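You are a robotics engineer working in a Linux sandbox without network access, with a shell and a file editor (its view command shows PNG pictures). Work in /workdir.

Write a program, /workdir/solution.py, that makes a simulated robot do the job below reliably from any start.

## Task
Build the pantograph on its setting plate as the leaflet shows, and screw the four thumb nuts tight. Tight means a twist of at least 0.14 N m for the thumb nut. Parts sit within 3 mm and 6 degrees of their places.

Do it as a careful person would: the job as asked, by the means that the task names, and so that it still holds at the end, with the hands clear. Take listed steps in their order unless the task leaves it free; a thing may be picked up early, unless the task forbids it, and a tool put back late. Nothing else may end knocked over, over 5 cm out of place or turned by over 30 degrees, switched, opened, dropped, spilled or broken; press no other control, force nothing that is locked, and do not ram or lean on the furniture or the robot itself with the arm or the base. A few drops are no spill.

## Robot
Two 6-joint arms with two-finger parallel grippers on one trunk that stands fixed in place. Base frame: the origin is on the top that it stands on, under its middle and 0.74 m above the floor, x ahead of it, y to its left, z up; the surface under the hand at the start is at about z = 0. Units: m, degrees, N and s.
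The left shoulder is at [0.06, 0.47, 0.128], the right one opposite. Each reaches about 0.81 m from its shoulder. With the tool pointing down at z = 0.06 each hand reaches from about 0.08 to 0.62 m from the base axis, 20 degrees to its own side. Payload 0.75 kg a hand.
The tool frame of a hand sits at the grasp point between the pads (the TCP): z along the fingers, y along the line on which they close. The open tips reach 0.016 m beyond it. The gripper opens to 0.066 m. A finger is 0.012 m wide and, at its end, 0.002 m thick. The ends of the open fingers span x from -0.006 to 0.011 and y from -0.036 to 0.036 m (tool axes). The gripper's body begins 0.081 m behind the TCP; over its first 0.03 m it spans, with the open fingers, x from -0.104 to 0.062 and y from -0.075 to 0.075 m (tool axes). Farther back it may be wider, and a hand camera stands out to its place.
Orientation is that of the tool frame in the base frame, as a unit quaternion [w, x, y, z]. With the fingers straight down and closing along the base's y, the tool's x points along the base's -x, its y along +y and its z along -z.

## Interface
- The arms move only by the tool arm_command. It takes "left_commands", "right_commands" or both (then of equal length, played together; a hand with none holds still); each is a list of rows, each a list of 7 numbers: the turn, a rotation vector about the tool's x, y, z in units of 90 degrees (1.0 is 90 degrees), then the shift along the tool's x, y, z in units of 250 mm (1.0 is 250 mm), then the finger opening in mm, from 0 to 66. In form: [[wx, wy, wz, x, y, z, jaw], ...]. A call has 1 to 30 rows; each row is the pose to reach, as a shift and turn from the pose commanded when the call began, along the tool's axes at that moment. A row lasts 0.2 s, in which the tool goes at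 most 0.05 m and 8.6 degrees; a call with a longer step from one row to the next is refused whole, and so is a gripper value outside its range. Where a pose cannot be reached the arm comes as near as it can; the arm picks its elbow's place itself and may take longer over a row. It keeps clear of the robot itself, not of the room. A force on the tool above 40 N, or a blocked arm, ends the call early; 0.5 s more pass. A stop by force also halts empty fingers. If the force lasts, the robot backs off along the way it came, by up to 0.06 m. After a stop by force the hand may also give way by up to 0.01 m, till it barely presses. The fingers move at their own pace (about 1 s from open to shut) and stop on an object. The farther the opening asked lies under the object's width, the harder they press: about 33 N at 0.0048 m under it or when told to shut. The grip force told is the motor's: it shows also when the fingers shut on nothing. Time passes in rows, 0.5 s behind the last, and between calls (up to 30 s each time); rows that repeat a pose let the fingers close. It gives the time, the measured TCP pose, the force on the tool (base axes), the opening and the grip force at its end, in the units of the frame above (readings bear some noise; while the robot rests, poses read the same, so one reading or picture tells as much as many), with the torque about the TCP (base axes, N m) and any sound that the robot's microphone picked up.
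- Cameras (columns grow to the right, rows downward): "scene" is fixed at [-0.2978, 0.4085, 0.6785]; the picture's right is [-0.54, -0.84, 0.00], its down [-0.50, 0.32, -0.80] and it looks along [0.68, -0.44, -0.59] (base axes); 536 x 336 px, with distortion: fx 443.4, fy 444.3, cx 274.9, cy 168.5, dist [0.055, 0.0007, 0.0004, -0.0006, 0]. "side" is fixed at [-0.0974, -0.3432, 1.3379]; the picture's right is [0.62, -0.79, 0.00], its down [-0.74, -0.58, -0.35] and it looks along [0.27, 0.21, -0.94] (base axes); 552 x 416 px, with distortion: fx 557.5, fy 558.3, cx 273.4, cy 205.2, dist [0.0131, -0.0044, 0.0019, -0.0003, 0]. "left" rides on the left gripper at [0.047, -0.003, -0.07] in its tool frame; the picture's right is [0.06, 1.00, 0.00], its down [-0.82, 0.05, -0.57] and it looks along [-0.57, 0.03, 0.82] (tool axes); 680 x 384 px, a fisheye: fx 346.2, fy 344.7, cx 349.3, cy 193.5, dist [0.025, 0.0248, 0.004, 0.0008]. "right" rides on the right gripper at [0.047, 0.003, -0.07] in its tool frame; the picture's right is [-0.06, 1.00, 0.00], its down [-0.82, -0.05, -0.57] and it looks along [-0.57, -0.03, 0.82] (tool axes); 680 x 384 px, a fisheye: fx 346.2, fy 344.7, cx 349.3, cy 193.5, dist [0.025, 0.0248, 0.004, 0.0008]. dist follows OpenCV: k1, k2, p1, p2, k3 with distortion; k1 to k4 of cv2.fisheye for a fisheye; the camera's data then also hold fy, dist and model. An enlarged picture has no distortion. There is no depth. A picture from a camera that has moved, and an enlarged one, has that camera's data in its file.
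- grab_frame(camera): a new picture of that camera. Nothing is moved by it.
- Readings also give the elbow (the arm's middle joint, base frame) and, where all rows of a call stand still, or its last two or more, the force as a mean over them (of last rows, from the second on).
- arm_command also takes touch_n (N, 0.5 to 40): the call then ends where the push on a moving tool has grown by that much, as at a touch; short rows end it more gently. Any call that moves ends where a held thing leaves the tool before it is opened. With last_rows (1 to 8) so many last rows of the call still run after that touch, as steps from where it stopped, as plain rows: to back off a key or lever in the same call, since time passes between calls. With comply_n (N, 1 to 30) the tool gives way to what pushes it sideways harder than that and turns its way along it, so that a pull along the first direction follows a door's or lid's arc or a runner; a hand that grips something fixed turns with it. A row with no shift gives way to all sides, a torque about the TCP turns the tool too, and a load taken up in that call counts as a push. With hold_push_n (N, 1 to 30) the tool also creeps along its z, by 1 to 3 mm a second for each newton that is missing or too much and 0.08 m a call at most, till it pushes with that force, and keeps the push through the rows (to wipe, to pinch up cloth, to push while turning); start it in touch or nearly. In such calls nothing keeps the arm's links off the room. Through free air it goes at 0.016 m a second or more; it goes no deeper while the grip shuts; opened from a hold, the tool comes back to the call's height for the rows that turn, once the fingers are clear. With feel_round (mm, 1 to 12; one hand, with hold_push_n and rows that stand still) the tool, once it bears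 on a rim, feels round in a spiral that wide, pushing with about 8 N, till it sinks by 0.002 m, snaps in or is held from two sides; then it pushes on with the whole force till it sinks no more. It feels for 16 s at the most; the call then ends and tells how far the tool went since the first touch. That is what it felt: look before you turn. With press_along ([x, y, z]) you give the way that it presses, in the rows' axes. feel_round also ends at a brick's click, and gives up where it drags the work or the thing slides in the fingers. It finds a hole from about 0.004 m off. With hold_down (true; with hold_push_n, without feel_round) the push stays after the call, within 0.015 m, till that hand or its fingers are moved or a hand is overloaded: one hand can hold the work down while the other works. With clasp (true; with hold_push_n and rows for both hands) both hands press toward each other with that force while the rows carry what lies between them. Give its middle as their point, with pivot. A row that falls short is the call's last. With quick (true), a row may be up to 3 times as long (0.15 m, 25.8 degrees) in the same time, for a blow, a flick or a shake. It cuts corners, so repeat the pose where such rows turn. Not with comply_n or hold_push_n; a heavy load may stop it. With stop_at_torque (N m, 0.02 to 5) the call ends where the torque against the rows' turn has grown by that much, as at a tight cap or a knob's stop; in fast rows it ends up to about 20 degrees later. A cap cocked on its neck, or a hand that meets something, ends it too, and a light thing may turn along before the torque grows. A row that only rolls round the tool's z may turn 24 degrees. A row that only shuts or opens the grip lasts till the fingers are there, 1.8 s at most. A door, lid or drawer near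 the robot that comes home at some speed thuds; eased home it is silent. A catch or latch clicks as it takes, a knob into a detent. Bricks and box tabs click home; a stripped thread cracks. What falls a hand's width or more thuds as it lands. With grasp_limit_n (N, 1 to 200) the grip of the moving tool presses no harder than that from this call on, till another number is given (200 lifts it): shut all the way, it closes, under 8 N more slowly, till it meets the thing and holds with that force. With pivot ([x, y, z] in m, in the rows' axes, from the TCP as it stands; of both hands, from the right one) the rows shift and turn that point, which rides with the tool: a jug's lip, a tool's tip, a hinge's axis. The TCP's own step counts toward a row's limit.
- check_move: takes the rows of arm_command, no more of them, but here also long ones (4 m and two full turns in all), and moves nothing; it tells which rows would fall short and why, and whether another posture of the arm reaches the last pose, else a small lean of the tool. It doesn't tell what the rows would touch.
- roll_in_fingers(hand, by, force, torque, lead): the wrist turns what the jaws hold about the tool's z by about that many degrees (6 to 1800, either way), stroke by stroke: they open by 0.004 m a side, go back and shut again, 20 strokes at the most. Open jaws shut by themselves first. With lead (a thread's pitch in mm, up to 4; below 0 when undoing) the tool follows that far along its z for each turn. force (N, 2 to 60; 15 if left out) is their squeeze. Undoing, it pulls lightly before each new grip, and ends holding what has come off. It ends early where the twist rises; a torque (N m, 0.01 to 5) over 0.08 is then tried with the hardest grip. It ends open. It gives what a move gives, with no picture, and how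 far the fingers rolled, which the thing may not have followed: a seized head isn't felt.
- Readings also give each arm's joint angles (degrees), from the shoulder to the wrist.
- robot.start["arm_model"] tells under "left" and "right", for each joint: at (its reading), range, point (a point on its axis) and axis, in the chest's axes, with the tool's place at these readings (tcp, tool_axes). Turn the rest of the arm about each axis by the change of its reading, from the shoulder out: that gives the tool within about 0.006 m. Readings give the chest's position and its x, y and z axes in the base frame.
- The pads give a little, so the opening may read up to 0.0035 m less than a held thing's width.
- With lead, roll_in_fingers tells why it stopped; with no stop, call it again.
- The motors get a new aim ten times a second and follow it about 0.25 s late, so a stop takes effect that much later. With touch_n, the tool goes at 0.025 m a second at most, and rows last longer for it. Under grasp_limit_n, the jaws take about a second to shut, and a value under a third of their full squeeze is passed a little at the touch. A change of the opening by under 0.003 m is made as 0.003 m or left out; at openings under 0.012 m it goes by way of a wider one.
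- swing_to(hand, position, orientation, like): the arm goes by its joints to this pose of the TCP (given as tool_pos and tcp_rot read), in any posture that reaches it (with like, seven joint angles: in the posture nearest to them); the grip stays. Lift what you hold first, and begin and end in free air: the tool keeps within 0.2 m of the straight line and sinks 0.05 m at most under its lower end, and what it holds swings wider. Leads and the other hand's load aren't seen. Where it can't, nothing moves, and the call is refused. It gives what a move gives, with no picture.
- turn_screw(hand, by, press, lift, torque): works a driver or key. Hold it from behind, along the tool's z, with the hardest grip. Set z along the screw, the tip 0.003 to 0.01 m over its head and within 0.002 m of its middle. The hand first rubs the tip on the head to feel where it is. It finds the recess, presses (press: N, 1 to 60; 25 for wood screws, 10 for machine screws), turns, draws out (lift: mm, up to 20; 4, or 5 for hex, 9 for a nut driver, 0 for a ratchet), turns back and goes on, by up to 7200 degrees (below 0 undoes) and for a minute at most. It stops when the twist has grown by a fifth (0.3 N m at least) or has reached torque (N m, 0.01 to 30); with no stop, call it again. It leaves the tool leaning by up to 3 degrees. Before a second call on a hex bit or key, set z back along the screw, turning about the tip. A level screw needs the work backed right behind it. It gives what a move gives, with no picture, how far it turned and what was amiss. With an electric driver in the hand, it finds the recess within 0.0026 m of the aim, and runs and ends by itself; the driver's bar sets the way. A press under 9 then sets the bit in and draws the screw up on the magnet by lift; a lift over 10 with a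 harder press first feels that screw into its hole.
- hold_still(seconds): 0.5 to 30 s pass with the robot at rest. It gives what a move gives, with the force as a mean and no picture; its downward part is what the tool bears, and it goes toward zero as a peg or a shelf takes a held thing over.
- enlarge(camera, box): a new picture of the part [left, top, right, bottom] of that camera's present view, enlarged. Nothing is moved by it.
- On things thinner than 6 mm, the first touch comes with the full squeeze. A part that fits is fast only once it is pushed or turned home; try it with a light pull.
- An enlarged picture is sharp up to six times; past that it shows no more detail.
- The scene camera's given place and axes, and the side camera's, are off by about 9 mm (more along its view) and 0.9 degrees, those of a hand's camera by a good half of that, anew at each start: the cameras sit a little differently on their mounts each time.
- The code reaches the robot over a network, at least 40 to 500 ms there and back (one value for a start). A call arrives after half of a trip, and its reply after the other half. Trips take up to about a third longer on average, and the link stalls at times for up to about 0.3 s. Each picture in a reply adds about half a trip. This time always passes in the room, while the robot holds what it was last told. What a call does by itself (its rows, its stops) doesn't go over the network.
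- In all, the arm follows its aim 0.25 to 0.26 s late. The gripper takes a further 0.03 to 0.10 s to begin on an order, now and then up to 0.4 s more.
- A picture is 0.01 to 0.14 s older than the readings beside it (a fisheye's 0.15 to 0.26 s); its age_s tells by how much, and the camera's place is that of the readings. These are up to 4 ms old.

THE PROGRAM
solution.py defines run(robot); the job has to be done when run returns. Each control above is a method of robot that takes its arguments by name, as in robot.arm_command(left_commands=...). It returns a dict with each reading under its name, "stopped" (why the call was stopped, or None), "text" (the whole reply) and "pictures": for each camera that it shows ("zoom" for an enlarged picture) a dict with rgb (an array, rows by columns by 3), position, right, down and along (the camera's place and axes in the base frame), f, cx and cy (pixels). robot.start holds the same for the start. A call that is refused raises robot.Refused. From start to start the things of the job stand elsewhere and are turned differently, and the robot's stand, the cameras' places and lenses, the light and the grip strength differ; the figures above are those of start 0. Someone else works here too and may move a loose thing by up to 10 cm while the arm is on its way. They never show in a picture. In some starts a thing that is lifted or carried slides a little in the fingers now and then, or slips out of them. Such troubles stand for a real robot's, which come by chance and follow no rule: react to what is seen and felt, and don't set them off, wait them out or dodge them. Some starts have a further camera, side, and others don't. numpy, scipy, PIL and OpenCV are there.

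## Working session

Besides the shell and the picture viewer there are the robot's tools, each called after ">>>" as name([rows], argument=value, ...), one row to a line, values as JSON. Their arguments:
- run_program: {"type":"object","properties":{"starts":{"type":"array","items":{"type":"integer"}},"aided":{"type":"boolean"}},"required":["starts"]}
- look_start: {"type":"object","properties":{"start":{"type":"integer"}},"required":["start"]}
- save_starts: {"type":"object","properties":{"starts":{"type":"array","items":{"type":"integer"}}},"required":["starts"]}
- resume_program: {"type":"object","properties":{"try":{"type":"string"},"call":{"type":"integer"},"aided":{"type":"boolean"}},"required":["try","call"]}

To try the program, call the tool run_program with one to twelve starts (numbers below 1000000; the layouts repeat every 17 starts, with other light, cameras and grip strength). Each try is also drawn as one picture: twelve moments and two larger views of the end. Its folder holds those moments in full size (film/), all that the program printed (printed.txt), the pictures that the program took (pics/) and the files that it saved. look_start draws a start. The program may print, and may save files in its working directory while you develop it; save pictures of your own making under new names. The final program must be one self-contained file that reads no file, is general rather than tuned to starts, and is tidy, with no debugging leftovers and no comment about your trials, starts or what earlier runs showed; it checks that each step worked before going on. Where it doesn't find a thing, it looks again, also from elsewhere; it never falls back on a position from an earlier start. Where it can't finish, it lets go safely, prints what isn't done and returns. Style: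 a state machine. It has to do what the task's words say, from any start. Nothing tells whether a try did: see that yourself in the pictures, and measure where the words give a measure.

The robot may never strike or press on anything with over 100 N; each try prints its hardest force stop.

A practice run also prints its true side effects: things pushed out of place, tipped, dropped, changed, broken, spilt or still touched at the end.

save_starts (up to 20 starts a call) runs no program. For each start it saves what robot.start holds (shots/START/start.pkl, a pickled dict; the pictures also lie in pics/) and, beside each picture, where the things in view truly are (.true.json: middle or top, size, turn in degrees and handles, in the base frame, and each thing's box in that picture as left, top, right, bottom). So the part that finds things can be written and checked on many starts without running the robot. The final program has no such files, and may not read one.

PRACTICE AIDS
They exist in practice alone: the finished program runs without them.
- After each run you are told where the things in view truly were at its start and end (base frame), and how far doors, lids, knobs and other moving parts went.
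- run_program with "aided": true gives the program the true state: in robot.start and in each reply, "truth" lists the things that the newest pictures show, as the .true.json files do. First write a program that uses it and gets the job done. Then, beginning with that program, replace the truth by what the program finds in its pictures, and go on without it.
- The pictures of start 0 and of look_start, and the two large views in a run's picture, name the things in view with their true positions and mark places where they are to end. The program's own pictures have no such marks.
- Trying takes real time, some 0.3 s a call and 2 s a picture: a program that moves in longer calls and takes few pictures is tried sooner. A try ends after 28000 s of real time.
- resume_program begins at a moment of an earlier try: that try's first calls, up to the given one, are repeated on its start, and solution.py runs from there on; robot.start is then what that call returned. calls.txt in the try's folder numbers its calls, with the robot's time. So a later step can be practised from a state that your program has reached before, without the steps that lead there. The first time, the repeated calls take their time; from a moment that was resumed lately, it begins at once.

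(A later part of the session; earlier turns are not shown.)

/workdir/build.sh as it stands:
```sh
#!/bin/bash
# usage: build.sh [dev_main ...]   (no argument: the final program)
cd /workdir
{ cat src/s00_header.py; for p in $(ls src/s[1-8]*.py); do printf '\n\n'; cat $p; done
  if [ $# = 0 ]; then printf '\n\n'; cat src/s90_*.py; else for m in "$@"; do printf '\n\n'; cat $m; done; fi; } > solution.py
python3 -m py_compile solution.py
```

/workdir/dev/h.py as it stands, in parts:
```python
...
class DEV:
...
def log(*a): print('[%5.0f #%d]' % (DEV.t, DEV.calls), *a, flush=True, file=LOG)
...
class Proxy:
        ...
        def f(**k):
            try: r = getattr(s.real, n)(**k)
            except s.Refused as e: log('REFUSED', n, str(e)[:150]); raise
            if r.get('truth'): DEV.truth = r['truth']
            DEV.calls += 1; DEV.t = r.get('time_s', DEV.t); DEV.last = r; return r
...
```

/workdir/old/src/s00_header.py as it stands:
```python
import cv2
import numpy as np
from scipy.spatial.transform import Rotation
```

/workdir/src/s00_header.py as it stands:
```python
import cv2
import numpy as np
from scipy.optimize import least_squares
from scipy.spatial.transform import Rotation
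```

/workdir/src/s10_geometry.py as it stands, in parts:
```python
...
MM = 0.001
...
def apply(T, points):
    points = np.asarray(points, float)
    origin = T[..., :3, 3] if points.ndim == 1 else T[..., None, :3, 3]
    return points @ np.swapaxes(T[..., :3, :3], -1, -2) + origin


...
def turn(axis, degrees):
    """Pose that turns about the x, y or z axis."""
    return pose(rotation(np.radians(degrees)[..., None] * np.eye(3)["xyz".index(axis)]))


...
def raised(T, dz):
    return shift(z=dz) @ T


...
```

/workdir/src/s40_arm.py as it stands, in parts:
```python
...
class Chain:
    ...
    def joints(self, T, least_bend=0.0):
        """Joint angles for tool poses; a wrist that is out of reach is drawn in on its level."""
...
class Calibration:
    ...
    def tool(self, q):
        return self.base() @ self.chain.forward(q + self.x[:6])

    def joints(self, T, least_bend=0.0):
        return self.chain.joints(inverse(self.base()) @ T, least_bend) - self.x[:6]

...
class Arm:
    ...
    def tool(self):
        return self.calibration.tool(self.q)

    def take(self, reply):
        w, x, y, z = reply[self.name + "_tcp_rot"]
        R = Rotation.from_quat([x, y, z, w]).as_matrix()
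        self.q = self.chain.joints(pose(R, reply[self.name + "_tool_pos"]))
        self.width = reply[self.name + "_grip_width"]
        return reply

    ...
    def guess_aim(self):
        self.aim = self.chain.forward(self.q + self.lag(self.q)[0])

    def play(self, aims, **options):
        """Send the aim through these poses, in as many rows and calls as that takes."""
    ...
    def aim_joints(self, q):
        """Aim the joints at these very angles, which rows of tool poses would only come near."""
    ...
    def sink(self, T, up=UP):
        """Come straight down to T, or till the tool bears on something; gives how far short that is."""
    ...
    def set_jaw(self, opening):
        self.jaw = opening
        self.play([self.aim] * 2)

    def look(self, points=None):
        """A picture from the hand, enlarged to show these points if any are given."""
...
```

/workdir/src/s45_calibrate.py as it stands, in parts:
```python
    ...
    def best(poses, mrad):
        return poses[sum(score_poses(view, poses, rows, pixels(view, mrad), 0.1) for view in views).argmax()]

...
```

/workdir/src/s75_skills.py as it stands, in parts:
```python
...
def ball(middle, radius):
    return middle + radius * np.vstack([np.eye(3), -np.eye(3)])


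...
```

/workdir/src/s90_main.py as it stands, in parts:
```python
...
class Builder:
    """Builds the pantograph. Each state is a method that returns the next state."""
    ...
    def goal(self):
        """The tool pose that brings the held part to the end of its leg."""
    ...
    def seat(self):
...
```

```bash
cd /workdir; cat dev/h.py dev/x.py dev/base.py; cat lg mont
```

```text
# ---- development harness: logging, overlays, state snapshots for resume_program
import pickle, time, glob, io, os, json
np.set_printoptions(precision=2, suppress=True, linewidth=200)
class DEV:
    t = 0.0; calls = 0; n = 0; stop = None; state = ''; last = None; fine = True; pics = True; cpu = time.process_time()
LOG = open('log.txt', 'w')
def log(*a): print('[%5.0f #%d]' % (DEV.t, DEV.calls), *a, flush=True, file=LOG)
_print = print
def print(*a, **k):
    _print(*a, **k)
    if 'file' not in k: log('PRINT', *a)
class Proxy:
    def __init__(s, real): s.real = real; s.start = real.start; s.Refused = real.Refused
    def __getattr__(s, n):
        def f(**k):
            try: r = getattr(s.real, n)(**k)
            except s.Refused as e: log('REFUSED', n, str(e)[:150]); raise
            if r.get('truth'): DEV.truth = r['truth']
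            DEV.calls += 1; DEV.t = r.get('time_s', DEV.t); DEV.last = r; return r
        return f
def _names():
    return {id(v): k for k, v in globals().items() if isinstance(v, (type, Kind, Shape))}
def snapshot(b, state):
    names = _names()
    class P(pickle.Pickler):
        def persistent_id(s, o):
            if isinstance(o, Proxy): return 'robot'
            if isinstance(o, type) and o.__name__ in globals() and globals()[o.__name__] is o and o.__module__ == Arm.__module__: return o.__name__
            if isinstance(o, (Kind, Shape)): return names.get(id(o))
    with open('state_%04d_%s.pkl' % (DEV.calls, state), 'wb') as f:
        pickle.dump((DEV.t, DEV.calls, state, [a.q for a in b.arms]), f); P(f).dump(b)
def restore(robot):
    t = robot.start['time_s']; qs = [Arm.__new__(Arm) for _ in 'lr']; best = None
    for a, n in zip(qs, ('left', 'right')): a.name = n
    for f in glob.glob('/workdir/runs/*/state_*.pkl') + glob.glob('/workdir/runs/*/*/state_*.pkl'):
        h = pickle.load(open(f, 'rb'))
        if abs(h[0] - t) < 1.5:
            class U(pickle.Unpickler):
                def persistent_load(s, p): return robot if p == 'robot' else globals()[p]
            fh = open(f, 'rb'); pickle.load(fh); b = U(fh).load(); e = 0
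            for a in b.arms: q = a.q; a.take(robot.start); e += np.abs(a.q - q).max()
            key = (round(e / 2), round(abs(h[0] - t), 1), -os.path.getmtime(f))
            if best is None or key < best[0]: best = (key, b, h, f)
    DEV.t, DEV.calls = best[2][:2]
    for a in best[1].arms:
        if not hasattr(a.chain, 'zeros'): a.chain.signs = np.array([-a.side, 1, 1, -a.side, 1, -a.side]); a.chain.zeros = np.array([0, 78.79, 11.21, .035, .035, -.047])
    log('restored', best[3], "key", best[0][:2])
    return best[1], best[2][2]
def overlay(views, shape, T, others, tag):
    if not DEV.pics: return
    ims = []
    for v in views:
        im = (255 * (v.rgb[:, :, ::-1] / 255.) ** .7).astype(np.uint8).copy()
        rows = visible_edges(v, shape, T, others); uv, _ = project_edges(v, T, rows)
        for p, ok in zip(uv, v.shows(uv)):
            if ok: cv2.circle(im, tuple(int(round(a * 16)) for a in p), 12 if v.fisheye else 22, (0, 255, 0), -1, cv2.LINE_AA, 4)
        ims.append(cv2.resize(im, None, fx=480 / im.shape[0], fy=480 / im.shape[0], interpolation=cv2.INTER_AREA))
    cv2.imwrite('o%04d_%s_%s.jpg' % (DEV.calls, DEV.state, tag), np.hstack(ims))
def show(T): return '%s %s' % (T[:3, 3] * 1e3, np.degrees(rotvec(T[:3, :3])))
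def keep(views, **k):
    if DEV.pics: pickle.dump(dict(views=[{**v.__dict__, 'blurred': {}, 'hidden': np.packbits(v.hidden), 'rgb': cv2.imencode('.png', v.rgb)[1]} for v in views], **k), open('v%04d_%s.pkl' % (DEV.calls, DEV.state), 'wb'))
def parts_of(scene): return [(p.kind.name, p.T, p.job) for p in scene.parts]
_refit, _locate, _nudge, _plan, _step, _fit_bar = refit, locate, Arm.aim_joints, plan, Builder.step, fit_bar
def refit(views, part, scene, frame, sigmas, *a, **k):
    f = _refit(views, part, scene, frame, sigmas, *a, **k); d = untwist(inverse(frame) @ f.T @ inverse(part.T) @ frame)
    log('  refit', part.kind.name, 'sup %.2f n %d' % (f.support, f.count), 'moved', d[3:] * 1e3, np.degrees(d[:3]))
    keep(views, kind=part.kind.name, T=part.T, frame=frame, sigmas=sigmas, parts=parts_of(scene), fit=f.T)
    overlay(views, part.kind.shape, f.T, scene.occluders(part), 'refit'); return f
def locate(views, kind, point, others):
    f = _locate(views, kind, point, others)
    log('  locate', kind.name, 'sup %.2f n %d' % (f.support, f.count), 'at', apply(f.T, kind.middle) * 1e3, 'tilt %.1f gap %.1f' % (angle_between(f.T[:3, 2], UP), hovering(kind, f.T) * 1e3))
    keep(views, kind=kind.name, point=point, parts=parts_of(DEV.b.scene), fit=f.T)
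    overlay(views, kind.shape, f.T, others, 'locate'); return f
def nudge(arm, T, *a, **k):
    _nudge(arm, T, *a, **k); DEV.trace.append('%.1f,%.1f,%.1f' % tuple((arm.tool[:3, 3] - DEV.goal[:3, 3]) * 1e3))
DEV.trace = []; DEV.goal = np.eye(4)
def traced(f):
    def g(arm, T, *a, **k):
        DEV.goal = T; DEV.trace = []; r = f(arm, T, *a, **k)
        log('  ' + f.__name__, ' '.join(DEV.trace[1::2] if f.__name__ == 'settle' else DEV.trace), 'j2 %.0f' % arm.q[2], 'rot', np.degrees(rotvec(arm.tool[:3, :3] @ T[:3, :3].T)), 'F', DEV.last[arm.name + '_contact_force']); return r
    return g
Arm.aim_joints = nudge; Arm.sink = traced(Arm.sink); Arm.settle = traced(Arm.settle)
_sight_plate = sight_plate
def sight_plate(view, scene, *a):
    T = _sight_plate(view, scene, *a); p = DEV.b.job.seat[:3, 3]
    log('  plate at seat', (apply(T, p) - p) * 1e3, np.degrees(rotvec(T[:3, :3])))
    overlay([view], SETTING, T, scene.occluders()[1:], 'plate'); return T
def plan(arms, part, job, obstacles):
    l = _plan(arms, part, job, obstacles); t = part.T @ l.like @ l.grasp
    log('  plan', job.name, l.arm.name, 'part', show(part.T), 'lean %.0f' % angle_between(t[:3, 2], -UP), 'FINAL' if l.final else 'to ' + show(l.goal)); return l
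def step(b, state):
    DEV.state = state.__name__; DEV.b = b
    if DEV.calls: snapshot(b, DEV.state)
    if DEV.stop and DEV.stop(b, DEV.state): log('dev stop'); return None
    log(DEV.state, b.job.name if b.job else '', b.arm.name, 'w %.1f' % (b.arm.width * 1e3)); r = _step(b, state)
    if DEV.state in ('survey', 'search'):
        for p in b.scene.parts: log('    ', p.kind.name, p.middle * 1e3, 'tilt %.0f' % angle_between(p.T[:3, 2], UP), p.job or '')
    return r
Builder.step = step
def run(robot):
    robot = Proxy(robot)
    if robot.start['time_s'] > 0: b, state = restore(robot)
    else: b, state = Builder(robot), 'find_plate'
    b.run(getattr(b, getattr(DEV, 'first', state)))
    log('end; cpu %.0f' % (time.process_time() - DEV.cpu))
def fit_bar(views, kind, T, others, *a):
    f = _fit_bar(views, kind, T, others, *a)
    if DEV.state == 'inspect':
        log('  fit_bar', kind.name, 'sup %.2f n %d' % (f.support, f.count), show(T), '->', show(f.T)); overlay(views, kind.shape, f.T, others, 'bar')
    return f
def report(b, tag, r=None, pic=False):
    a = b.arm; d = (apply(a.tool, [0, 0, .016]) - b.job.seat[:3, 3]) * 1e3; L = DEV.last
    s = [l for l in L['text'].split('\n') if not l.startswith(('left', 'right', 'chest', 'time_s', 'truth'))]
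    log(tag, 'tip', d.round(1), 'q', a.q.round(1), 'w %.1f' % (a.width * 1e3), 'g', L[a.name + '_grip_force'], 'F', L[a.name + '_contact_force'], 'Mz', L[a.name + '_torque'][2], s)
    if pic:
        v = a.look(ball(apply(b.job.seat, [0, 0, .008]), .022)); cv2.imwrite('n%04d_%s.jpg' % (DEV.calls, tag), v.rgb[:, :, ::-1])
        for t in getattr(DEV, 'truth', []):
            if t['name'] == 'thumb nut' and t['centre'][2] > .04: log('    true', t['centre'], t['yaw'], t['tilt'], t['foot_top_z'])
def roll(a, deg, step=24, **k):
    n = int(np.ceil(abs(deg) / step)); rows = [[0, 0, deg * (i + 1) / n / 90, 0, 0, 0, a.jaw / MM] for i in range(n)]
    r = a.take(a.robot.arm_command(**{a.name + '_commands': rows}, **k)); a.aim = a.aim @ turn('z', deg)
    if r['stopped']: a.guess_aim()
    return r['stopped']
def screw_on(b):
    a = b.arm
    G = raised(b.goal(), 0); G[:2, 3] = a.tool[:2, 3]
    a.sink(raised(G, .0055)); report(b, 'sunk', pic=True)
    a.set_jaw(.034); report(b, 'open', pic=True)
    a.sink(raised(G, .003)); report(b, 'lower')
    for i in range(10):
        roll(a, -155 - a.q[5]); report(b, 'back')
        a.jaw = 0; a.play([a.aim], grasp_limit_n=10); report(b, 'shut')
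        s = roll(a, 310, stop_at_torque=.1); report(b, 'turned', pic=True)
        if s: break
        a.set_jaw(.034)
    a.set_jaw(.034); report(b, 'open', pic=True)
Builder.screw_on = screw_on
import numpy as np, cv2, glob, pickle, json, time, os, sys, copy
from scipy.spatial.transform import Rotation
from scipy.optimize import least_squares
np.set_printoptions(precision=2,suppress=True,linewidth=200)
def load(*names):
    for n in names:
        f=glob.glob(f'/workdir/src/{n}*.py')[0]; exec(compile(open(f).read(),f,'exec'),globals())
load(*[os.path.basename(f)[:3] for f in sorted(glob.glob('/workdir/src/s[0-8]*.py'))])
def pic(view,z=1,g=.7):
    im=(255*(view.rgb[:,:,::-1]/255.)**g).astype(np.uint8)
    if z!=1: im=cv2.resize(im,None,fx=z,fy=z,interpolation=cv2.INTER_CUBIC)
    return np.ascontiguousarray(im)
def draw(view,shape,T,others=(),im=None,col=(0,255,0),z=1,r=14):
    if im is None: im=pic(view,z)
    rows=visible_edges(view,shape,T,others); uv,n=project_edges(view,T,rows)
    for p,ok in zip(uv,view.shows(uv)):
        if ok: cv2.circle(im,tuple(int(round(((a+.5)*z-.5)*16)) for a in p),r,col,-1,cv2.LINE_AA,4)
    return im
def sheet(ims,cols,size=None,f='/workdir/tmp/a.png'):
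    if size: ims=[cv2.resize(i,size,interpolation=cv2.INTER_AREA) for i in ims]
    ims=list(ims)+[np.zeros_like(ims[0])]*(-len(ims)%cols)
    cv2.imwrite(f,np.vstack([np.hstack(ims[i:i+cols]) for i in range(0,len(ims),cols)]))
def label(im,t,y=16,s=.5): cv2.putText(im,t,(4,y),0,s,(0,0,0),3); cv2.putText(im,t,(4,y),0,s,(255,255,255),1); return im
class Fake:
    def __init__(s,n=0): s.start=pickle.load(open(f'/workdir/shots/{n}/start.pkl','rb'))
def unstrip(d):
    v=View.__new__(View); v.__dict__.update(d); v.blurred={}; return v
def dataset(path):
    d=pickle.load(open(f'/workdir/runs/{path}/log.pkl','rb'))
    for e in d['log']:
        v=unstrip(e['view']); v.rgb=cv2.imdecode(v.rgb,1); v.hidden=np.zeros(v.rgb.shape[:2],np.uint8); e['v']=v
    return d
def calibrated(path):
    d=dataset(path); r=pickle.load(open(f'/workdir/runs/{path}/recal.pkl','rb')); d['W']=r['W']
    for e,(P,T) in zip(d['log'],r['poses']):
        e['v'].pose=P; e['tool']=T
        for s in (-1,1): e['v'].hide(apply(T,finger_outline(e['width'],s)),.006)
    return d
SETS=['010_start52','010_start70','011_start34','011_start88','011_start142','011_start161','011_start236']
def state(f):
    class U(pickle.Unpickler):
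        def persistent_load(s,p): return None if p=='robot' else globals()[p]
        def find_class(s,m,n): return globals()[n] if n in globals() and not m.startswith('numpy') else super().find_class(m,n)
    if 'Builder' not in globals(): load('s90')
    fh=open(f,'rb'); pickle.load(fh); return U(fh).load()
def views_of(f):
    d=pickle.load(open(f,'rb')); vs=[]
    for e in d['views']:
        v=unstrip(e); v.rgb=cv2.imdecode(v.rgb,1); v.hidden=np.unpackbits(v.hidden)[:v.rgb.shape[0]*v.rgb.shape[1]].reshape(v.rgb.shape[:2]); vs.append(v)
    d['views']=vs; return d
def plot(series,title='',size=(300,260)):
    im=np.full((size[1],size[0],3),255,np.uint8); X=np.concatenate([s[0] for s in series]); Y=np.concatenate([s[1] for s in series])
    x0,x1=np.percentile(X,[1,99]); y0,y1=np.percentile(Y,[1,99]); x0-=.05*(x1-x0); x1+=.05*(x1-x0); y0-=.05*(y1-y0); y1+=.05*(y1-y0)
    f=lambda x,y:(int(30+(x-x0)/(x1-x0+1e-9)*(size[0]-35)),int(size[1]-16-(y-y0)/(y1-y0+1e-9)*(size[1]-32)))
    st=lambda r:min([s for s in (.01,.02,.05,.1,.2,.5,1,2,5,10,20,50,100,200,500) if r/s<8]+[1000])
    for x in np.arange(np.ceil(x0/st(x1-x0)),x1/st(x1-x0))*st(x1-x0): cv2.line(im,f(x,y0),f(x,y1),(120,)*3 if x==0 else (220,)*3); cv2.putText(im,'%.3g'%x,(f(x,y0)[0]-10,size[1]-3),0,.33,(0,0,0))
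    for y in np.arange(np.ceil(y0/st(y1-y0)),y1/st(y1-y0))*st(y1-y0): cv2.line(im,f(x0,y),f(x1,y),(120,)*3 if y==0 else (220,)*3); cv2.putText(im,'%.3g'%y,(0,f(x0,y)[1]+3),0,.33,(0,0,0))
    for (xs,ys),c in zip(series,((255,0,0),(0,0,255),(0,150,0),(200,0,200),(0,150,200))):
        for x,y in zip(xs,ys): cv2.circle(im,f(x,y),1,c,-1)
    cv2.putText(im,title,(30,11),0,.42,(0,0,0)); return im
#!/bin/bash
# show the dev log of the newest run (or of runs/$1*)
d=$(ls -d /workdir/runs/${1}*/ | tail -1); cut -c1-${2:-210} ${d}log.txt | sed 's/  */ /g'
#!/usr/bin/env python3
# montage of image files, rows filled to ~1500 px
import sys,cv2,numpy as np,os
H=int(os.environ.get('H',400)); W=int(os.environ.get('W',1600)); rows=[[]]
for f in sys.argv[1:]:
    im=cv2.imread(f); im=cv2.resize(im,None,fx=H/im.shape[0],fy=H/im.shape[0],interpolation=cv2.INTER_AREA)[:H,:W]
    t=os.path.basename(f)[:-4]; cv2.putText(im,t,(4,14),0,.5,(0,0,0),3); cv2.putText(im,t,(4,14),0,.5,(255,255,255),1)
    if sum(i.shape[1] for i in rows[-1])+im.shape[1]>W: rows.append([])
    rows[-1].append(im)
rows=[np.hstack(r) for r in rows]; w=max(r.shape[1] for r in rows)
cv2.imwrite('/workdir/tmp/a.png',np.vstack([np.pad(r,((0,0),(0,w-r.shape[1]),(0,0))) for r in rows]))
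```

```bash
cd /workdir; ./lg 026 400 | tail -30; echo; ./lg 027 400 | tail -30; ls runs/027_start7; cat runs/027_start7/printed.txt | head -30
```

```text
[ 596 #415] restored /workdir/runs/025_start7/state_0415_screw_on.pkl key (0, 0.0)
[ 596 #415] screw_on nut C right w 21.6
[ 599 #419] sink -0.6,-0.1,9.0 -0.5,0.4,6.1 -0.3,0.8,5.2 0.0,1.4,5.0 j2 55 rot [ 0.32 -0.16 -0.1 ] F [3.7, 6.2, 14.7]
[ 599 #419] sunk nut-by-tool [0.32 1.39 4.98] tilt [-0.16 -0.32] q [ 57.5 -42.3 54.7 0.7 77.5 -5.7] w 21.6 F [3.7, 6.2, 14.7] M [-0.35, 0.23, 0.0]
[ 599 #420] true [0.338, -0.031, 0.056] 127.0 0 [0.05, 0.061]
[ 628 #421] roll nut-by-tool [ 0.46 -0.31 8.16] tilt [1.5 1.08] q [ 57.2 -41.5 52.7 1.3 80.1 165.9] w 23.1 F [4.5, 8.2, 0.5] M [-0.27, 0.07, 0.06]
[ 628 #421] {'stopped': 'the arm has no room for the strokes', 'time_s': 627.7, 'fingers rolled': 163.0, 'strokes': 5} ['fingers rolled: 163.0', 'strokes: 5', 'stopped: the arm has no room for the strokes']
[ 628 #422] true [0.337, -0.032, 0.055] -33.0 0 [0.05, 0.061]
[ 661 #423] roll nut-by-tool [ 0.55 -2.81 1.57] tilt [1.94 0.71] q [ 56.8 -41.7 54.3 1.8 78.7 175.1] w 23.7 F [0.9, 1.6, 0.4] M [0.05, -0.07, -0.02]
[ 661 #423] {'stopped': 'the arm has no room for the strokes', 'time_s': 660.6, 'fingers rolled': 4.0, 'strokes': 3} ['fingers rolled: 4.0', 'strokes: 3', 'stopped: the arm has no room for the strokes']
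[ 661 #424] true [0.339, -0.032, 0.056] -32.0 3 [0.05, 0.062]
[ 684 #425] roll nut-by-tool [-0.58 -2.76 1.55] tilt [3. 0.24] q [ 56.5 -41.6 54.3 3. 78.9 175. ] w 23.7 F [-0.7, 0.2, 0.6] M [-0.14, -0.01, 0.05]
[ 684 #425] {'stopped': 'the arm has no room for the strokes', 'time_s': 684.2, 'fingers rolled': 3.0, 'strokes': 3} ['fingers rolled: 3.0', 'strokes: 3', 'stopped: the arm has no room for the strokes']
[ 684 #426] true [0.338, -0.033, 0.056] -32.0 1 [0.05, 0.061]
[ 709 #427] roll nut-by-tool [ 0.03 -3.45 -0.25] tilt [ 3.54 -0.26] q [ 56.1 -41.7 54.7 3.7 78.4 175. ] w 23.4 F [4.3, 5.8, 1.8] M [-0.3, 0.1, 0.07]
[ 709 #427] {'stopped': 'the arm has no room for the strokes', 'time_s': 708.9, 'fingers rolled': 3.0, 'strokes': 3} ['fingers rolled: 3.0', 'strokes: 3', 'stopped: the arm has no room for the strokes']
[ 709 #428] true [0.339, -0.033, 0.056] -32.0 3 [0.05, 0.062]
[ 742 #429] roll nut-by-tool [-1.07 -3.41 2.34] tilt [3.99 0.11] q [ 56.1 -41.5 53.9 4. 79.6 154.7] w 23.7 F [-4.5, -5.7, 0.1] M [0.27, -0.17, 0.02]
[ 742 #429] {'stopped': 'the arm has no room for the strokes', 'time_s': 742.1, 'fingers rolled': 34.0, 'strokes': 3} ['fingers rolled: 34.0', 'strokes: 3', 'stopped: the arm has no room for the strokes']
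[ 742 #430] true [0.337, -0.032, 0.056] -54.0 1 [0.05, 0.061]
[ 767 #431] roll nut-by-tool [-1.13 -4.56 1.05] tilt [ 5.23 -0.54] q [ 55.5 -41.4 54.1 5.2 79.6 175.1] w 22.2 F [0.2, 2.2, 1.2] M [-0.08, -0.06, 0.05]
[ 767 #431] {'stopped': 'the arm has no room for the strokes', 'time_s': 766.9, 'fingers rolled': 3.0, 'strokes': 3} ['fingers rolled: 3.0', 'strokes: 3', 'stopped: the arm has no room for the strokes']
[ 767 #432] true [0.339, -0.033, 0.056] -53.0 3 [0.05, 0.062]
[ 767 #432] end; cpu 1

[ 596 #415] restored /workdir/runs/026_start7/state_0415_screw_on.pkl key (0, 0.0)
[ 596 #415] screw_on nut C right w 21.6
[ 598 #418] sink -0.3,0.4,4.4 -0.8,0.1,0.8 -0.5,0.6,-0.3 j2 55 rot [ 0.05 0.07 -0.1 ] F [0.9, 1.8, 5.0]
[ 598 #418] sunk tip [-0. 0.2 7. ] q [ 57.5 -42.3 54.6 0.8 77.9 -5.7] w 21.6 g 32.9 F [0.9, 1.8, 5.0] Mz 0.01 []
[ 598 #419] true [0.337, -0.032, 0.056] 127.0 0 [0.05, 0.061]
[ 600 #420] open tip [0.5 0.3 7.5] q [ 57.5 -42.3 54.5 0.6 77.9 -5.7] w 33.6 g 0.1 F [4.9, 7.4, 2.5] Mz 0.03 []
[ 600 #421] true [0.337, -0.032, 0.056] 127.0 0 [0.05, 0.061]
[ 601 #422] sink -0.5,0.2,-0.4 j2 55 rot [ 0.01 -0.08 -0.03] F [0.5, 2.1, 3.7]
[ 601 #422] lower tip [ 0. -0.1 4.5] q [ 57.5 -42.2 55.1 0.6 77.4 -5.7] w 33.6 g 0.1 F [0.5, 2.1, 3.7] Mz 0.03 []
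[ 602 #423] back tip [-0.3 -0.8 0.9] q [ 57.5 -42.1 55.5 0.6 76.9 -154.6] w 33.6 g 0.0 F [2.4, 3.4, 2.7] Mz 0.01 []
[ 604 #424] shut tip [-0.6 -0.4 0.6] q [ 57.5 -42. 55.5 0.6 76.9 -155.1] w 23.4 g 8.7 F [3.9, 6.0, 5.4] Mz -0.03 []
[ 608 #425] turned tip [-2.2 0.6 1.2] q [ 57.8 -42. 55.3 0.5 77.2 33.5] w 22.2 g 9.3 F [-4.7, -7.1, -1.2] Mz 0.01 ['stopped in row 10 (right hand): the torque grew by the amount asked; the commanded pose is now the measured one']
[ 608 #426] true [0.335, -0.031, 0.056] -46.0 3 [0.049, 0.062]
[ 609 #427] open tip [-1.9 1.1 1.1] q [ 57.8 -42. 55.3 0.5 77. 33.1] w 34.2 g 0.0 F [-1.5, -3.0, -1.0] Mz -0.01 []
[ 609 #428] true [0.337, -0.032, 0.055] -47.0 0 [0.05, 0.061]
[ 609 #428] end; cpu 0
calls.txt
film
film.png
log.txt
n0419_sunk.jpg
n0421_open.jpg
n0426_turned.jpg
n0428_open.jpg
pics
printed.txt
solution.py
state_0415_screw_on.pkl
```

```bash
cd /workdir; cat > dev/x.py <<'EOF'
def report(b, tag, r=None, pic=False):
    a = b.arm; d = (apply(a.tool, [0, 0, .016]) - b.job.seat[:3, 3]) * 1e3; L = DEV.last
    s = [l for l in L['text'].split('\n') if not l.startswith(('left', 'right', 'chest', 'time_s', 'truth'))]
    log(tag, 'tip', d.round(1), 'j5 %.1f' % a.q[5], 'w %.1f' % (a.width * 1e3), 'g', L[a.name + '_grip_force'], 'F', L[a.name + '_contact_force'], 'Mz', L[a.name + '_torque'][2], s or '')
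    if pic:
        v = a.look(ball(apply(b.job.seat, [0, 0, .008]), .022)); cv2.imwrite('n%04d_%s.jpg' % (DEV.calls, tag), v.rgb[:, :, ::-1])
        for t in getattr(DEV, 'truth', []):
            if t['name'] == 'thumb nut' and t['centre'][2] > .04: log('    true', t['centre'], t['yaw'], t['tilt'], t['foot_top_z'])
def roll(a, deg, step=24, **k):
    n = int(np.ceil(abs(deg) / step)); rows = [[0, 0, deg * (i + 1) / n / 90, 0, 0, 0, a.jaw / MM] for i in range(n)]
    r = a.take(a.robot.arm_command(**{a.name + '_commands': rows}, **k)); a.aim = a.aim @ turn('z', deg)
    if r['stopped']: a.guess_aim()
    return r['stopped']
def screw_on(b):
    a = b.arm
    G = raised(b.goal(), 0); G[:2, 3] = a.tool[:2, 3]
    a.sink(raised(G, .0055)); report(b, 'sunk')
    a.set_jaw(.034); report(b, 'open', pic=True)
    q = a.chain.joints(a.aim)
    def to(j): q[5] = j; a.aim_joints(q)
    for i in range(7):
        to(-155); report(b, 'back')
        a.jaw = 0; a.play([a.aim], grasp_limit_n=6); report(b, 'shut')
        to(155); report(b, 'turned', pic=True)
        a.set_jaw(.034)
    to(-155); report(b, 'back')
Builder.screw_on = screw_on
EOF
./build.sh src/s90_main.py dev/h.py dev/x.py
```

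```text
(no output)
```

>>> resume_program(try="025_start7", call=415, aided=true)

```text
start 7: the program ran to its end; ended at 692 s after 40 calls; force stops 0; side effects: none; picture: runs/028_start7/film.png
truly, at the start (base frame, m): long bar middle [0.33, 0.373, 0.035], turned 1.0 degrees; short bar middle [0.332, 0.278, 0.035], turned 1.0 degrees; pencil bar middle [0.319, 0.325, 0.043], turned 1.0 degrees; short bar middle [0.329, 0.421, 0.035], turned 1.0 degrees; joint post middle [0.196, -0.191, 0.028], turned -174.0 degrees; joint post middle [0.327, -0.332, 0.028], turned 170.0 degrees; joint post middle [0.478, -0.335, 0.028], turned 16.0 degrees; joint post middle [0.349, -0.188, 0.028], turned -154.0 degrees; thumb nut middle [0.25, -0.333, 0.015], turned 105.0 degrees; thumb nut middle [0.138, -0.23, 0.006], turned -76.0 degrees; thumb nut middle [0.369, -0.34, 0.015], turned -126.0 degrees; thumb nut middle [0.408, -0.158, 0.015], turned -178.0 degrees; setting plate middle [0.336, 0.043, 0.026], turned -89.0 degrees; pantograph board middle [0.336, 0.043, 0.016], turned -89.0 degrees; pantograph leaflet middle [0.611, 0.07, 0.133], turned -87.0 degrees
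truly, at the end (base frame, m): long bar middle [0.335, 0.117, 0.035], turned -41.0 degrees; short bar middle [0.293, 0.08, 0.042], turned 43.0 degrees; pencil bar middle [0.337, -0.032, 0.05], turned -137.0 degrees; short bar middle [0.294, 0.005, 0.035], turned -41.0 degrees; joint post middle [0.337, -0.032, 0.034], turned 179.0 degrees; joint post middle [0.334, 0.118, 0.034], turned -89.0 degrees; joint post middle [0.252, 0.042, 0.034], turned 91.0 degrees; joint post middle [0.419, 0.044, 0.034], turned -89.0 degrees; thumb nut middle [0.337, -0.032, 0.051], turned 148.0 degrees; thumb nut middle [0.138, -0.23, 0.006], turned -76.0 degrees; thumb nut middle [0.369, -0.34, 0.015], turned -126.0 degrees; thumb nut middle [0.408, -0.158, 0.015], turned -178.0 degrees; setting plate middle [0.336, 0.043, 0.026], turned -89.0 degrees; pantograph board middle [0.336, 0.043, 0.016], turned -89.0 degrees; pantograph leaflet middle [0.611, 0.07, 0.133], turned -87.0 degrees
```

```bash
cd /workdir; ./lg "" 260
```

```text
[ 596 #415] restored /workdir/runs/027_start7/state_0415_screw_on.pkl key (0, 0.0)
[ 596 #415] screw_on nut C right w 21.6
[ 597 #417] sink -0.3,0.4,4.0 -1.1,0.3,0.1 j2 55 rot [ 0.05 0.07 -0.1 ] F [0.9, 2.8, 3.1]
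[ 597 #417] sunk tip [-0.6 -0.1 7.4] j5 -5.7 w 21.6 g 32.9 F [0.9, 2.8, 3.1] Mz 0.01 
[ 599 #418] open tip [-1. -0.7 7.8] j5 -5.6 w 33.6 g 0.1 F [-3.8, -6.0, -0.6] Mz -0.05 
[ 599 #419] true [0.337, -0.032, 0.056] 128.0 0 [0.05, 0.061]
[ 602 #420] back tip [-0.4 -0.9 6.3] j5 -154.9 w 33.6 g 0.1 F [0.1, 0.3, 3.2] Mz -0.02 
[ 604 #421] shut tip [-0.2 0.2 5.4] j5 -154.8 w 23.7 g 7.2 F [-2.3, -2.2, 3.1] Mz 0.01 
[ 608 #422] turned tip [-1.4 -0.4 4.7] j5 154.3 w 22.2 g 6.0 F [-4.9, -7.2, 0.3] Mz 0.04 
[ 608 #423] true [0.336, -0.033, 0.055] -166.0 2 [0.049, 0.061]
[ 615 #425] back tip [-0.8 -1.7 4.6] j5 -154.7 w 34.2 g 0.0 F [-1.1, -1.5, 1.8] Mz 0.01 
[ 616 #426] shut tip [-0.9 -1.6 4.6] j5 -154.7 w 23.1 g 12.9 F [-1.4, -0.2, 0.8] Mz -0.01 
[ 621 #427] turned tip [-1.2 -0.4 4.1] j5 154.6 w 22.5 g 4.3 F [-5.0, -7.9, -0.1] Mz 0.07 
[ 621 #428] true [0.336, -0.031, 0.055] -120.0 2 [0.049, 0.061]
[ 628 #430] back tip [-1. -1.8 4. ] j5 -154.6 w 34.5 g 0.0 F [-1.7, -1.3, 0.8] Mz 0.0 
[ 629 #431] shut tip [-1.2 -1.7 4. ] j5 -154.8 w 23.4 g 6.0 F [-0.5, -0.5, 1.7] Mz 0.0 
[ 634 #432] turned tip [-1.5 -0.9 3.4] j5 154.9 w 22.5 g 6.2 F [0.7, 1.3, 1.4] Mz 0.02 
[ 634 #433] true [0.336, -0.032, 0.054] -75.0 2 [0.048, 0.06]
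[ 640 #435] back tip [-1.4 -1.8 2.9] j5 -154.9 w 34.5 g 0.0 F [-6.6, -8.6, -2.0] Mz -0.02 
[ 643 #436] shut tip [-1.5 -1.7 2.9] j5 -154.9 w 23.1 g 7.0 F [-6.3, -8.8, 0.9] Mz 0.01 
[ 647 #437] turned tip [-1.7 -0.5 2.9] j5 154.7 w 22.5 g 4.2 F [1.3, 1.3, 1.9] Mz 0.02 
[ 647 #438] true [0.336, -0.031, 0.054] -31.0 2 [0.048, 0.06]
[ 654 #440] back tip [-0.8 -2. 3.1] j5 -154.8 w 34.5 g 0.1 F [-2.2, -3.5, 0.1] Mz -0.03 
[ 655 #441] shut tip [-1.1 -1.8 3.1] j5 -154.8 w 23.4 g 5.6 F [-1.2, -1.7, -0.3] Mz -0.02 
[ 660 #442] turned tip [-1.7 -0.6 2.8] j5 154.7 w 22.8 g 3.7 F [1.3, 0.8, 1.1] Mz 0.03 
[ 660 #443] true [0.336, -0.032, 0.053] 16.0 2 [0.047, 0.059]
[ 666 #445] back tip [-1. -1.2 3.3] j5 -154.8 w 33.6 g 0.0 F [-3.3, -3.5, 0.4] Mz 0.01 
[ 667 #446] shut tip [-1.2 -1. 3.3] j5 -154.8 w 23.4 g 4.8 F [-1.9, -2.2, 1.9] Mz -0.04 
[ 672 #447] turned tip [-1.4 -0.6 3.1] j5 154.6 w 23.1 g 4.4 F [2.5, 2.8, 2.1] Mz 0.02 
[ 672 #448] true [0.336, -0.031, 0.052] 64.0 2 [0.046, 0.058]
[ 678 #450] back tip [-1.2 -1.2 3.2] j5 -154.8 w 34.2 g 0.1 F [-1.4, -2.7, -0.4] Mz 0.01 
[ 680 #451] shut tip [-1.2 -1.2 3.2] j5 -154.8 w 23.7 g 5.2 F [-1.4, -2.7, 1.5] Mz -0.04 
[ 685 #452] turned tip [-0.1 -1.3 3.4] j5 155.0 w 22.2 g 6.6 F [3.0, 4.4, 2.2] Mz 0.06 
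[ 685 #453] true [0.337, -0.032, 0.051] 148.0 1 [0.045, 0.057]
[ 692 #455] back tip [-0.2 -2.4 3.2] j5 -154.8 w 34.2 g 0.0 F [-4.7, -7.5, -1.2] Mz -0.06 
[ 692 #455] end; cpu 0
```

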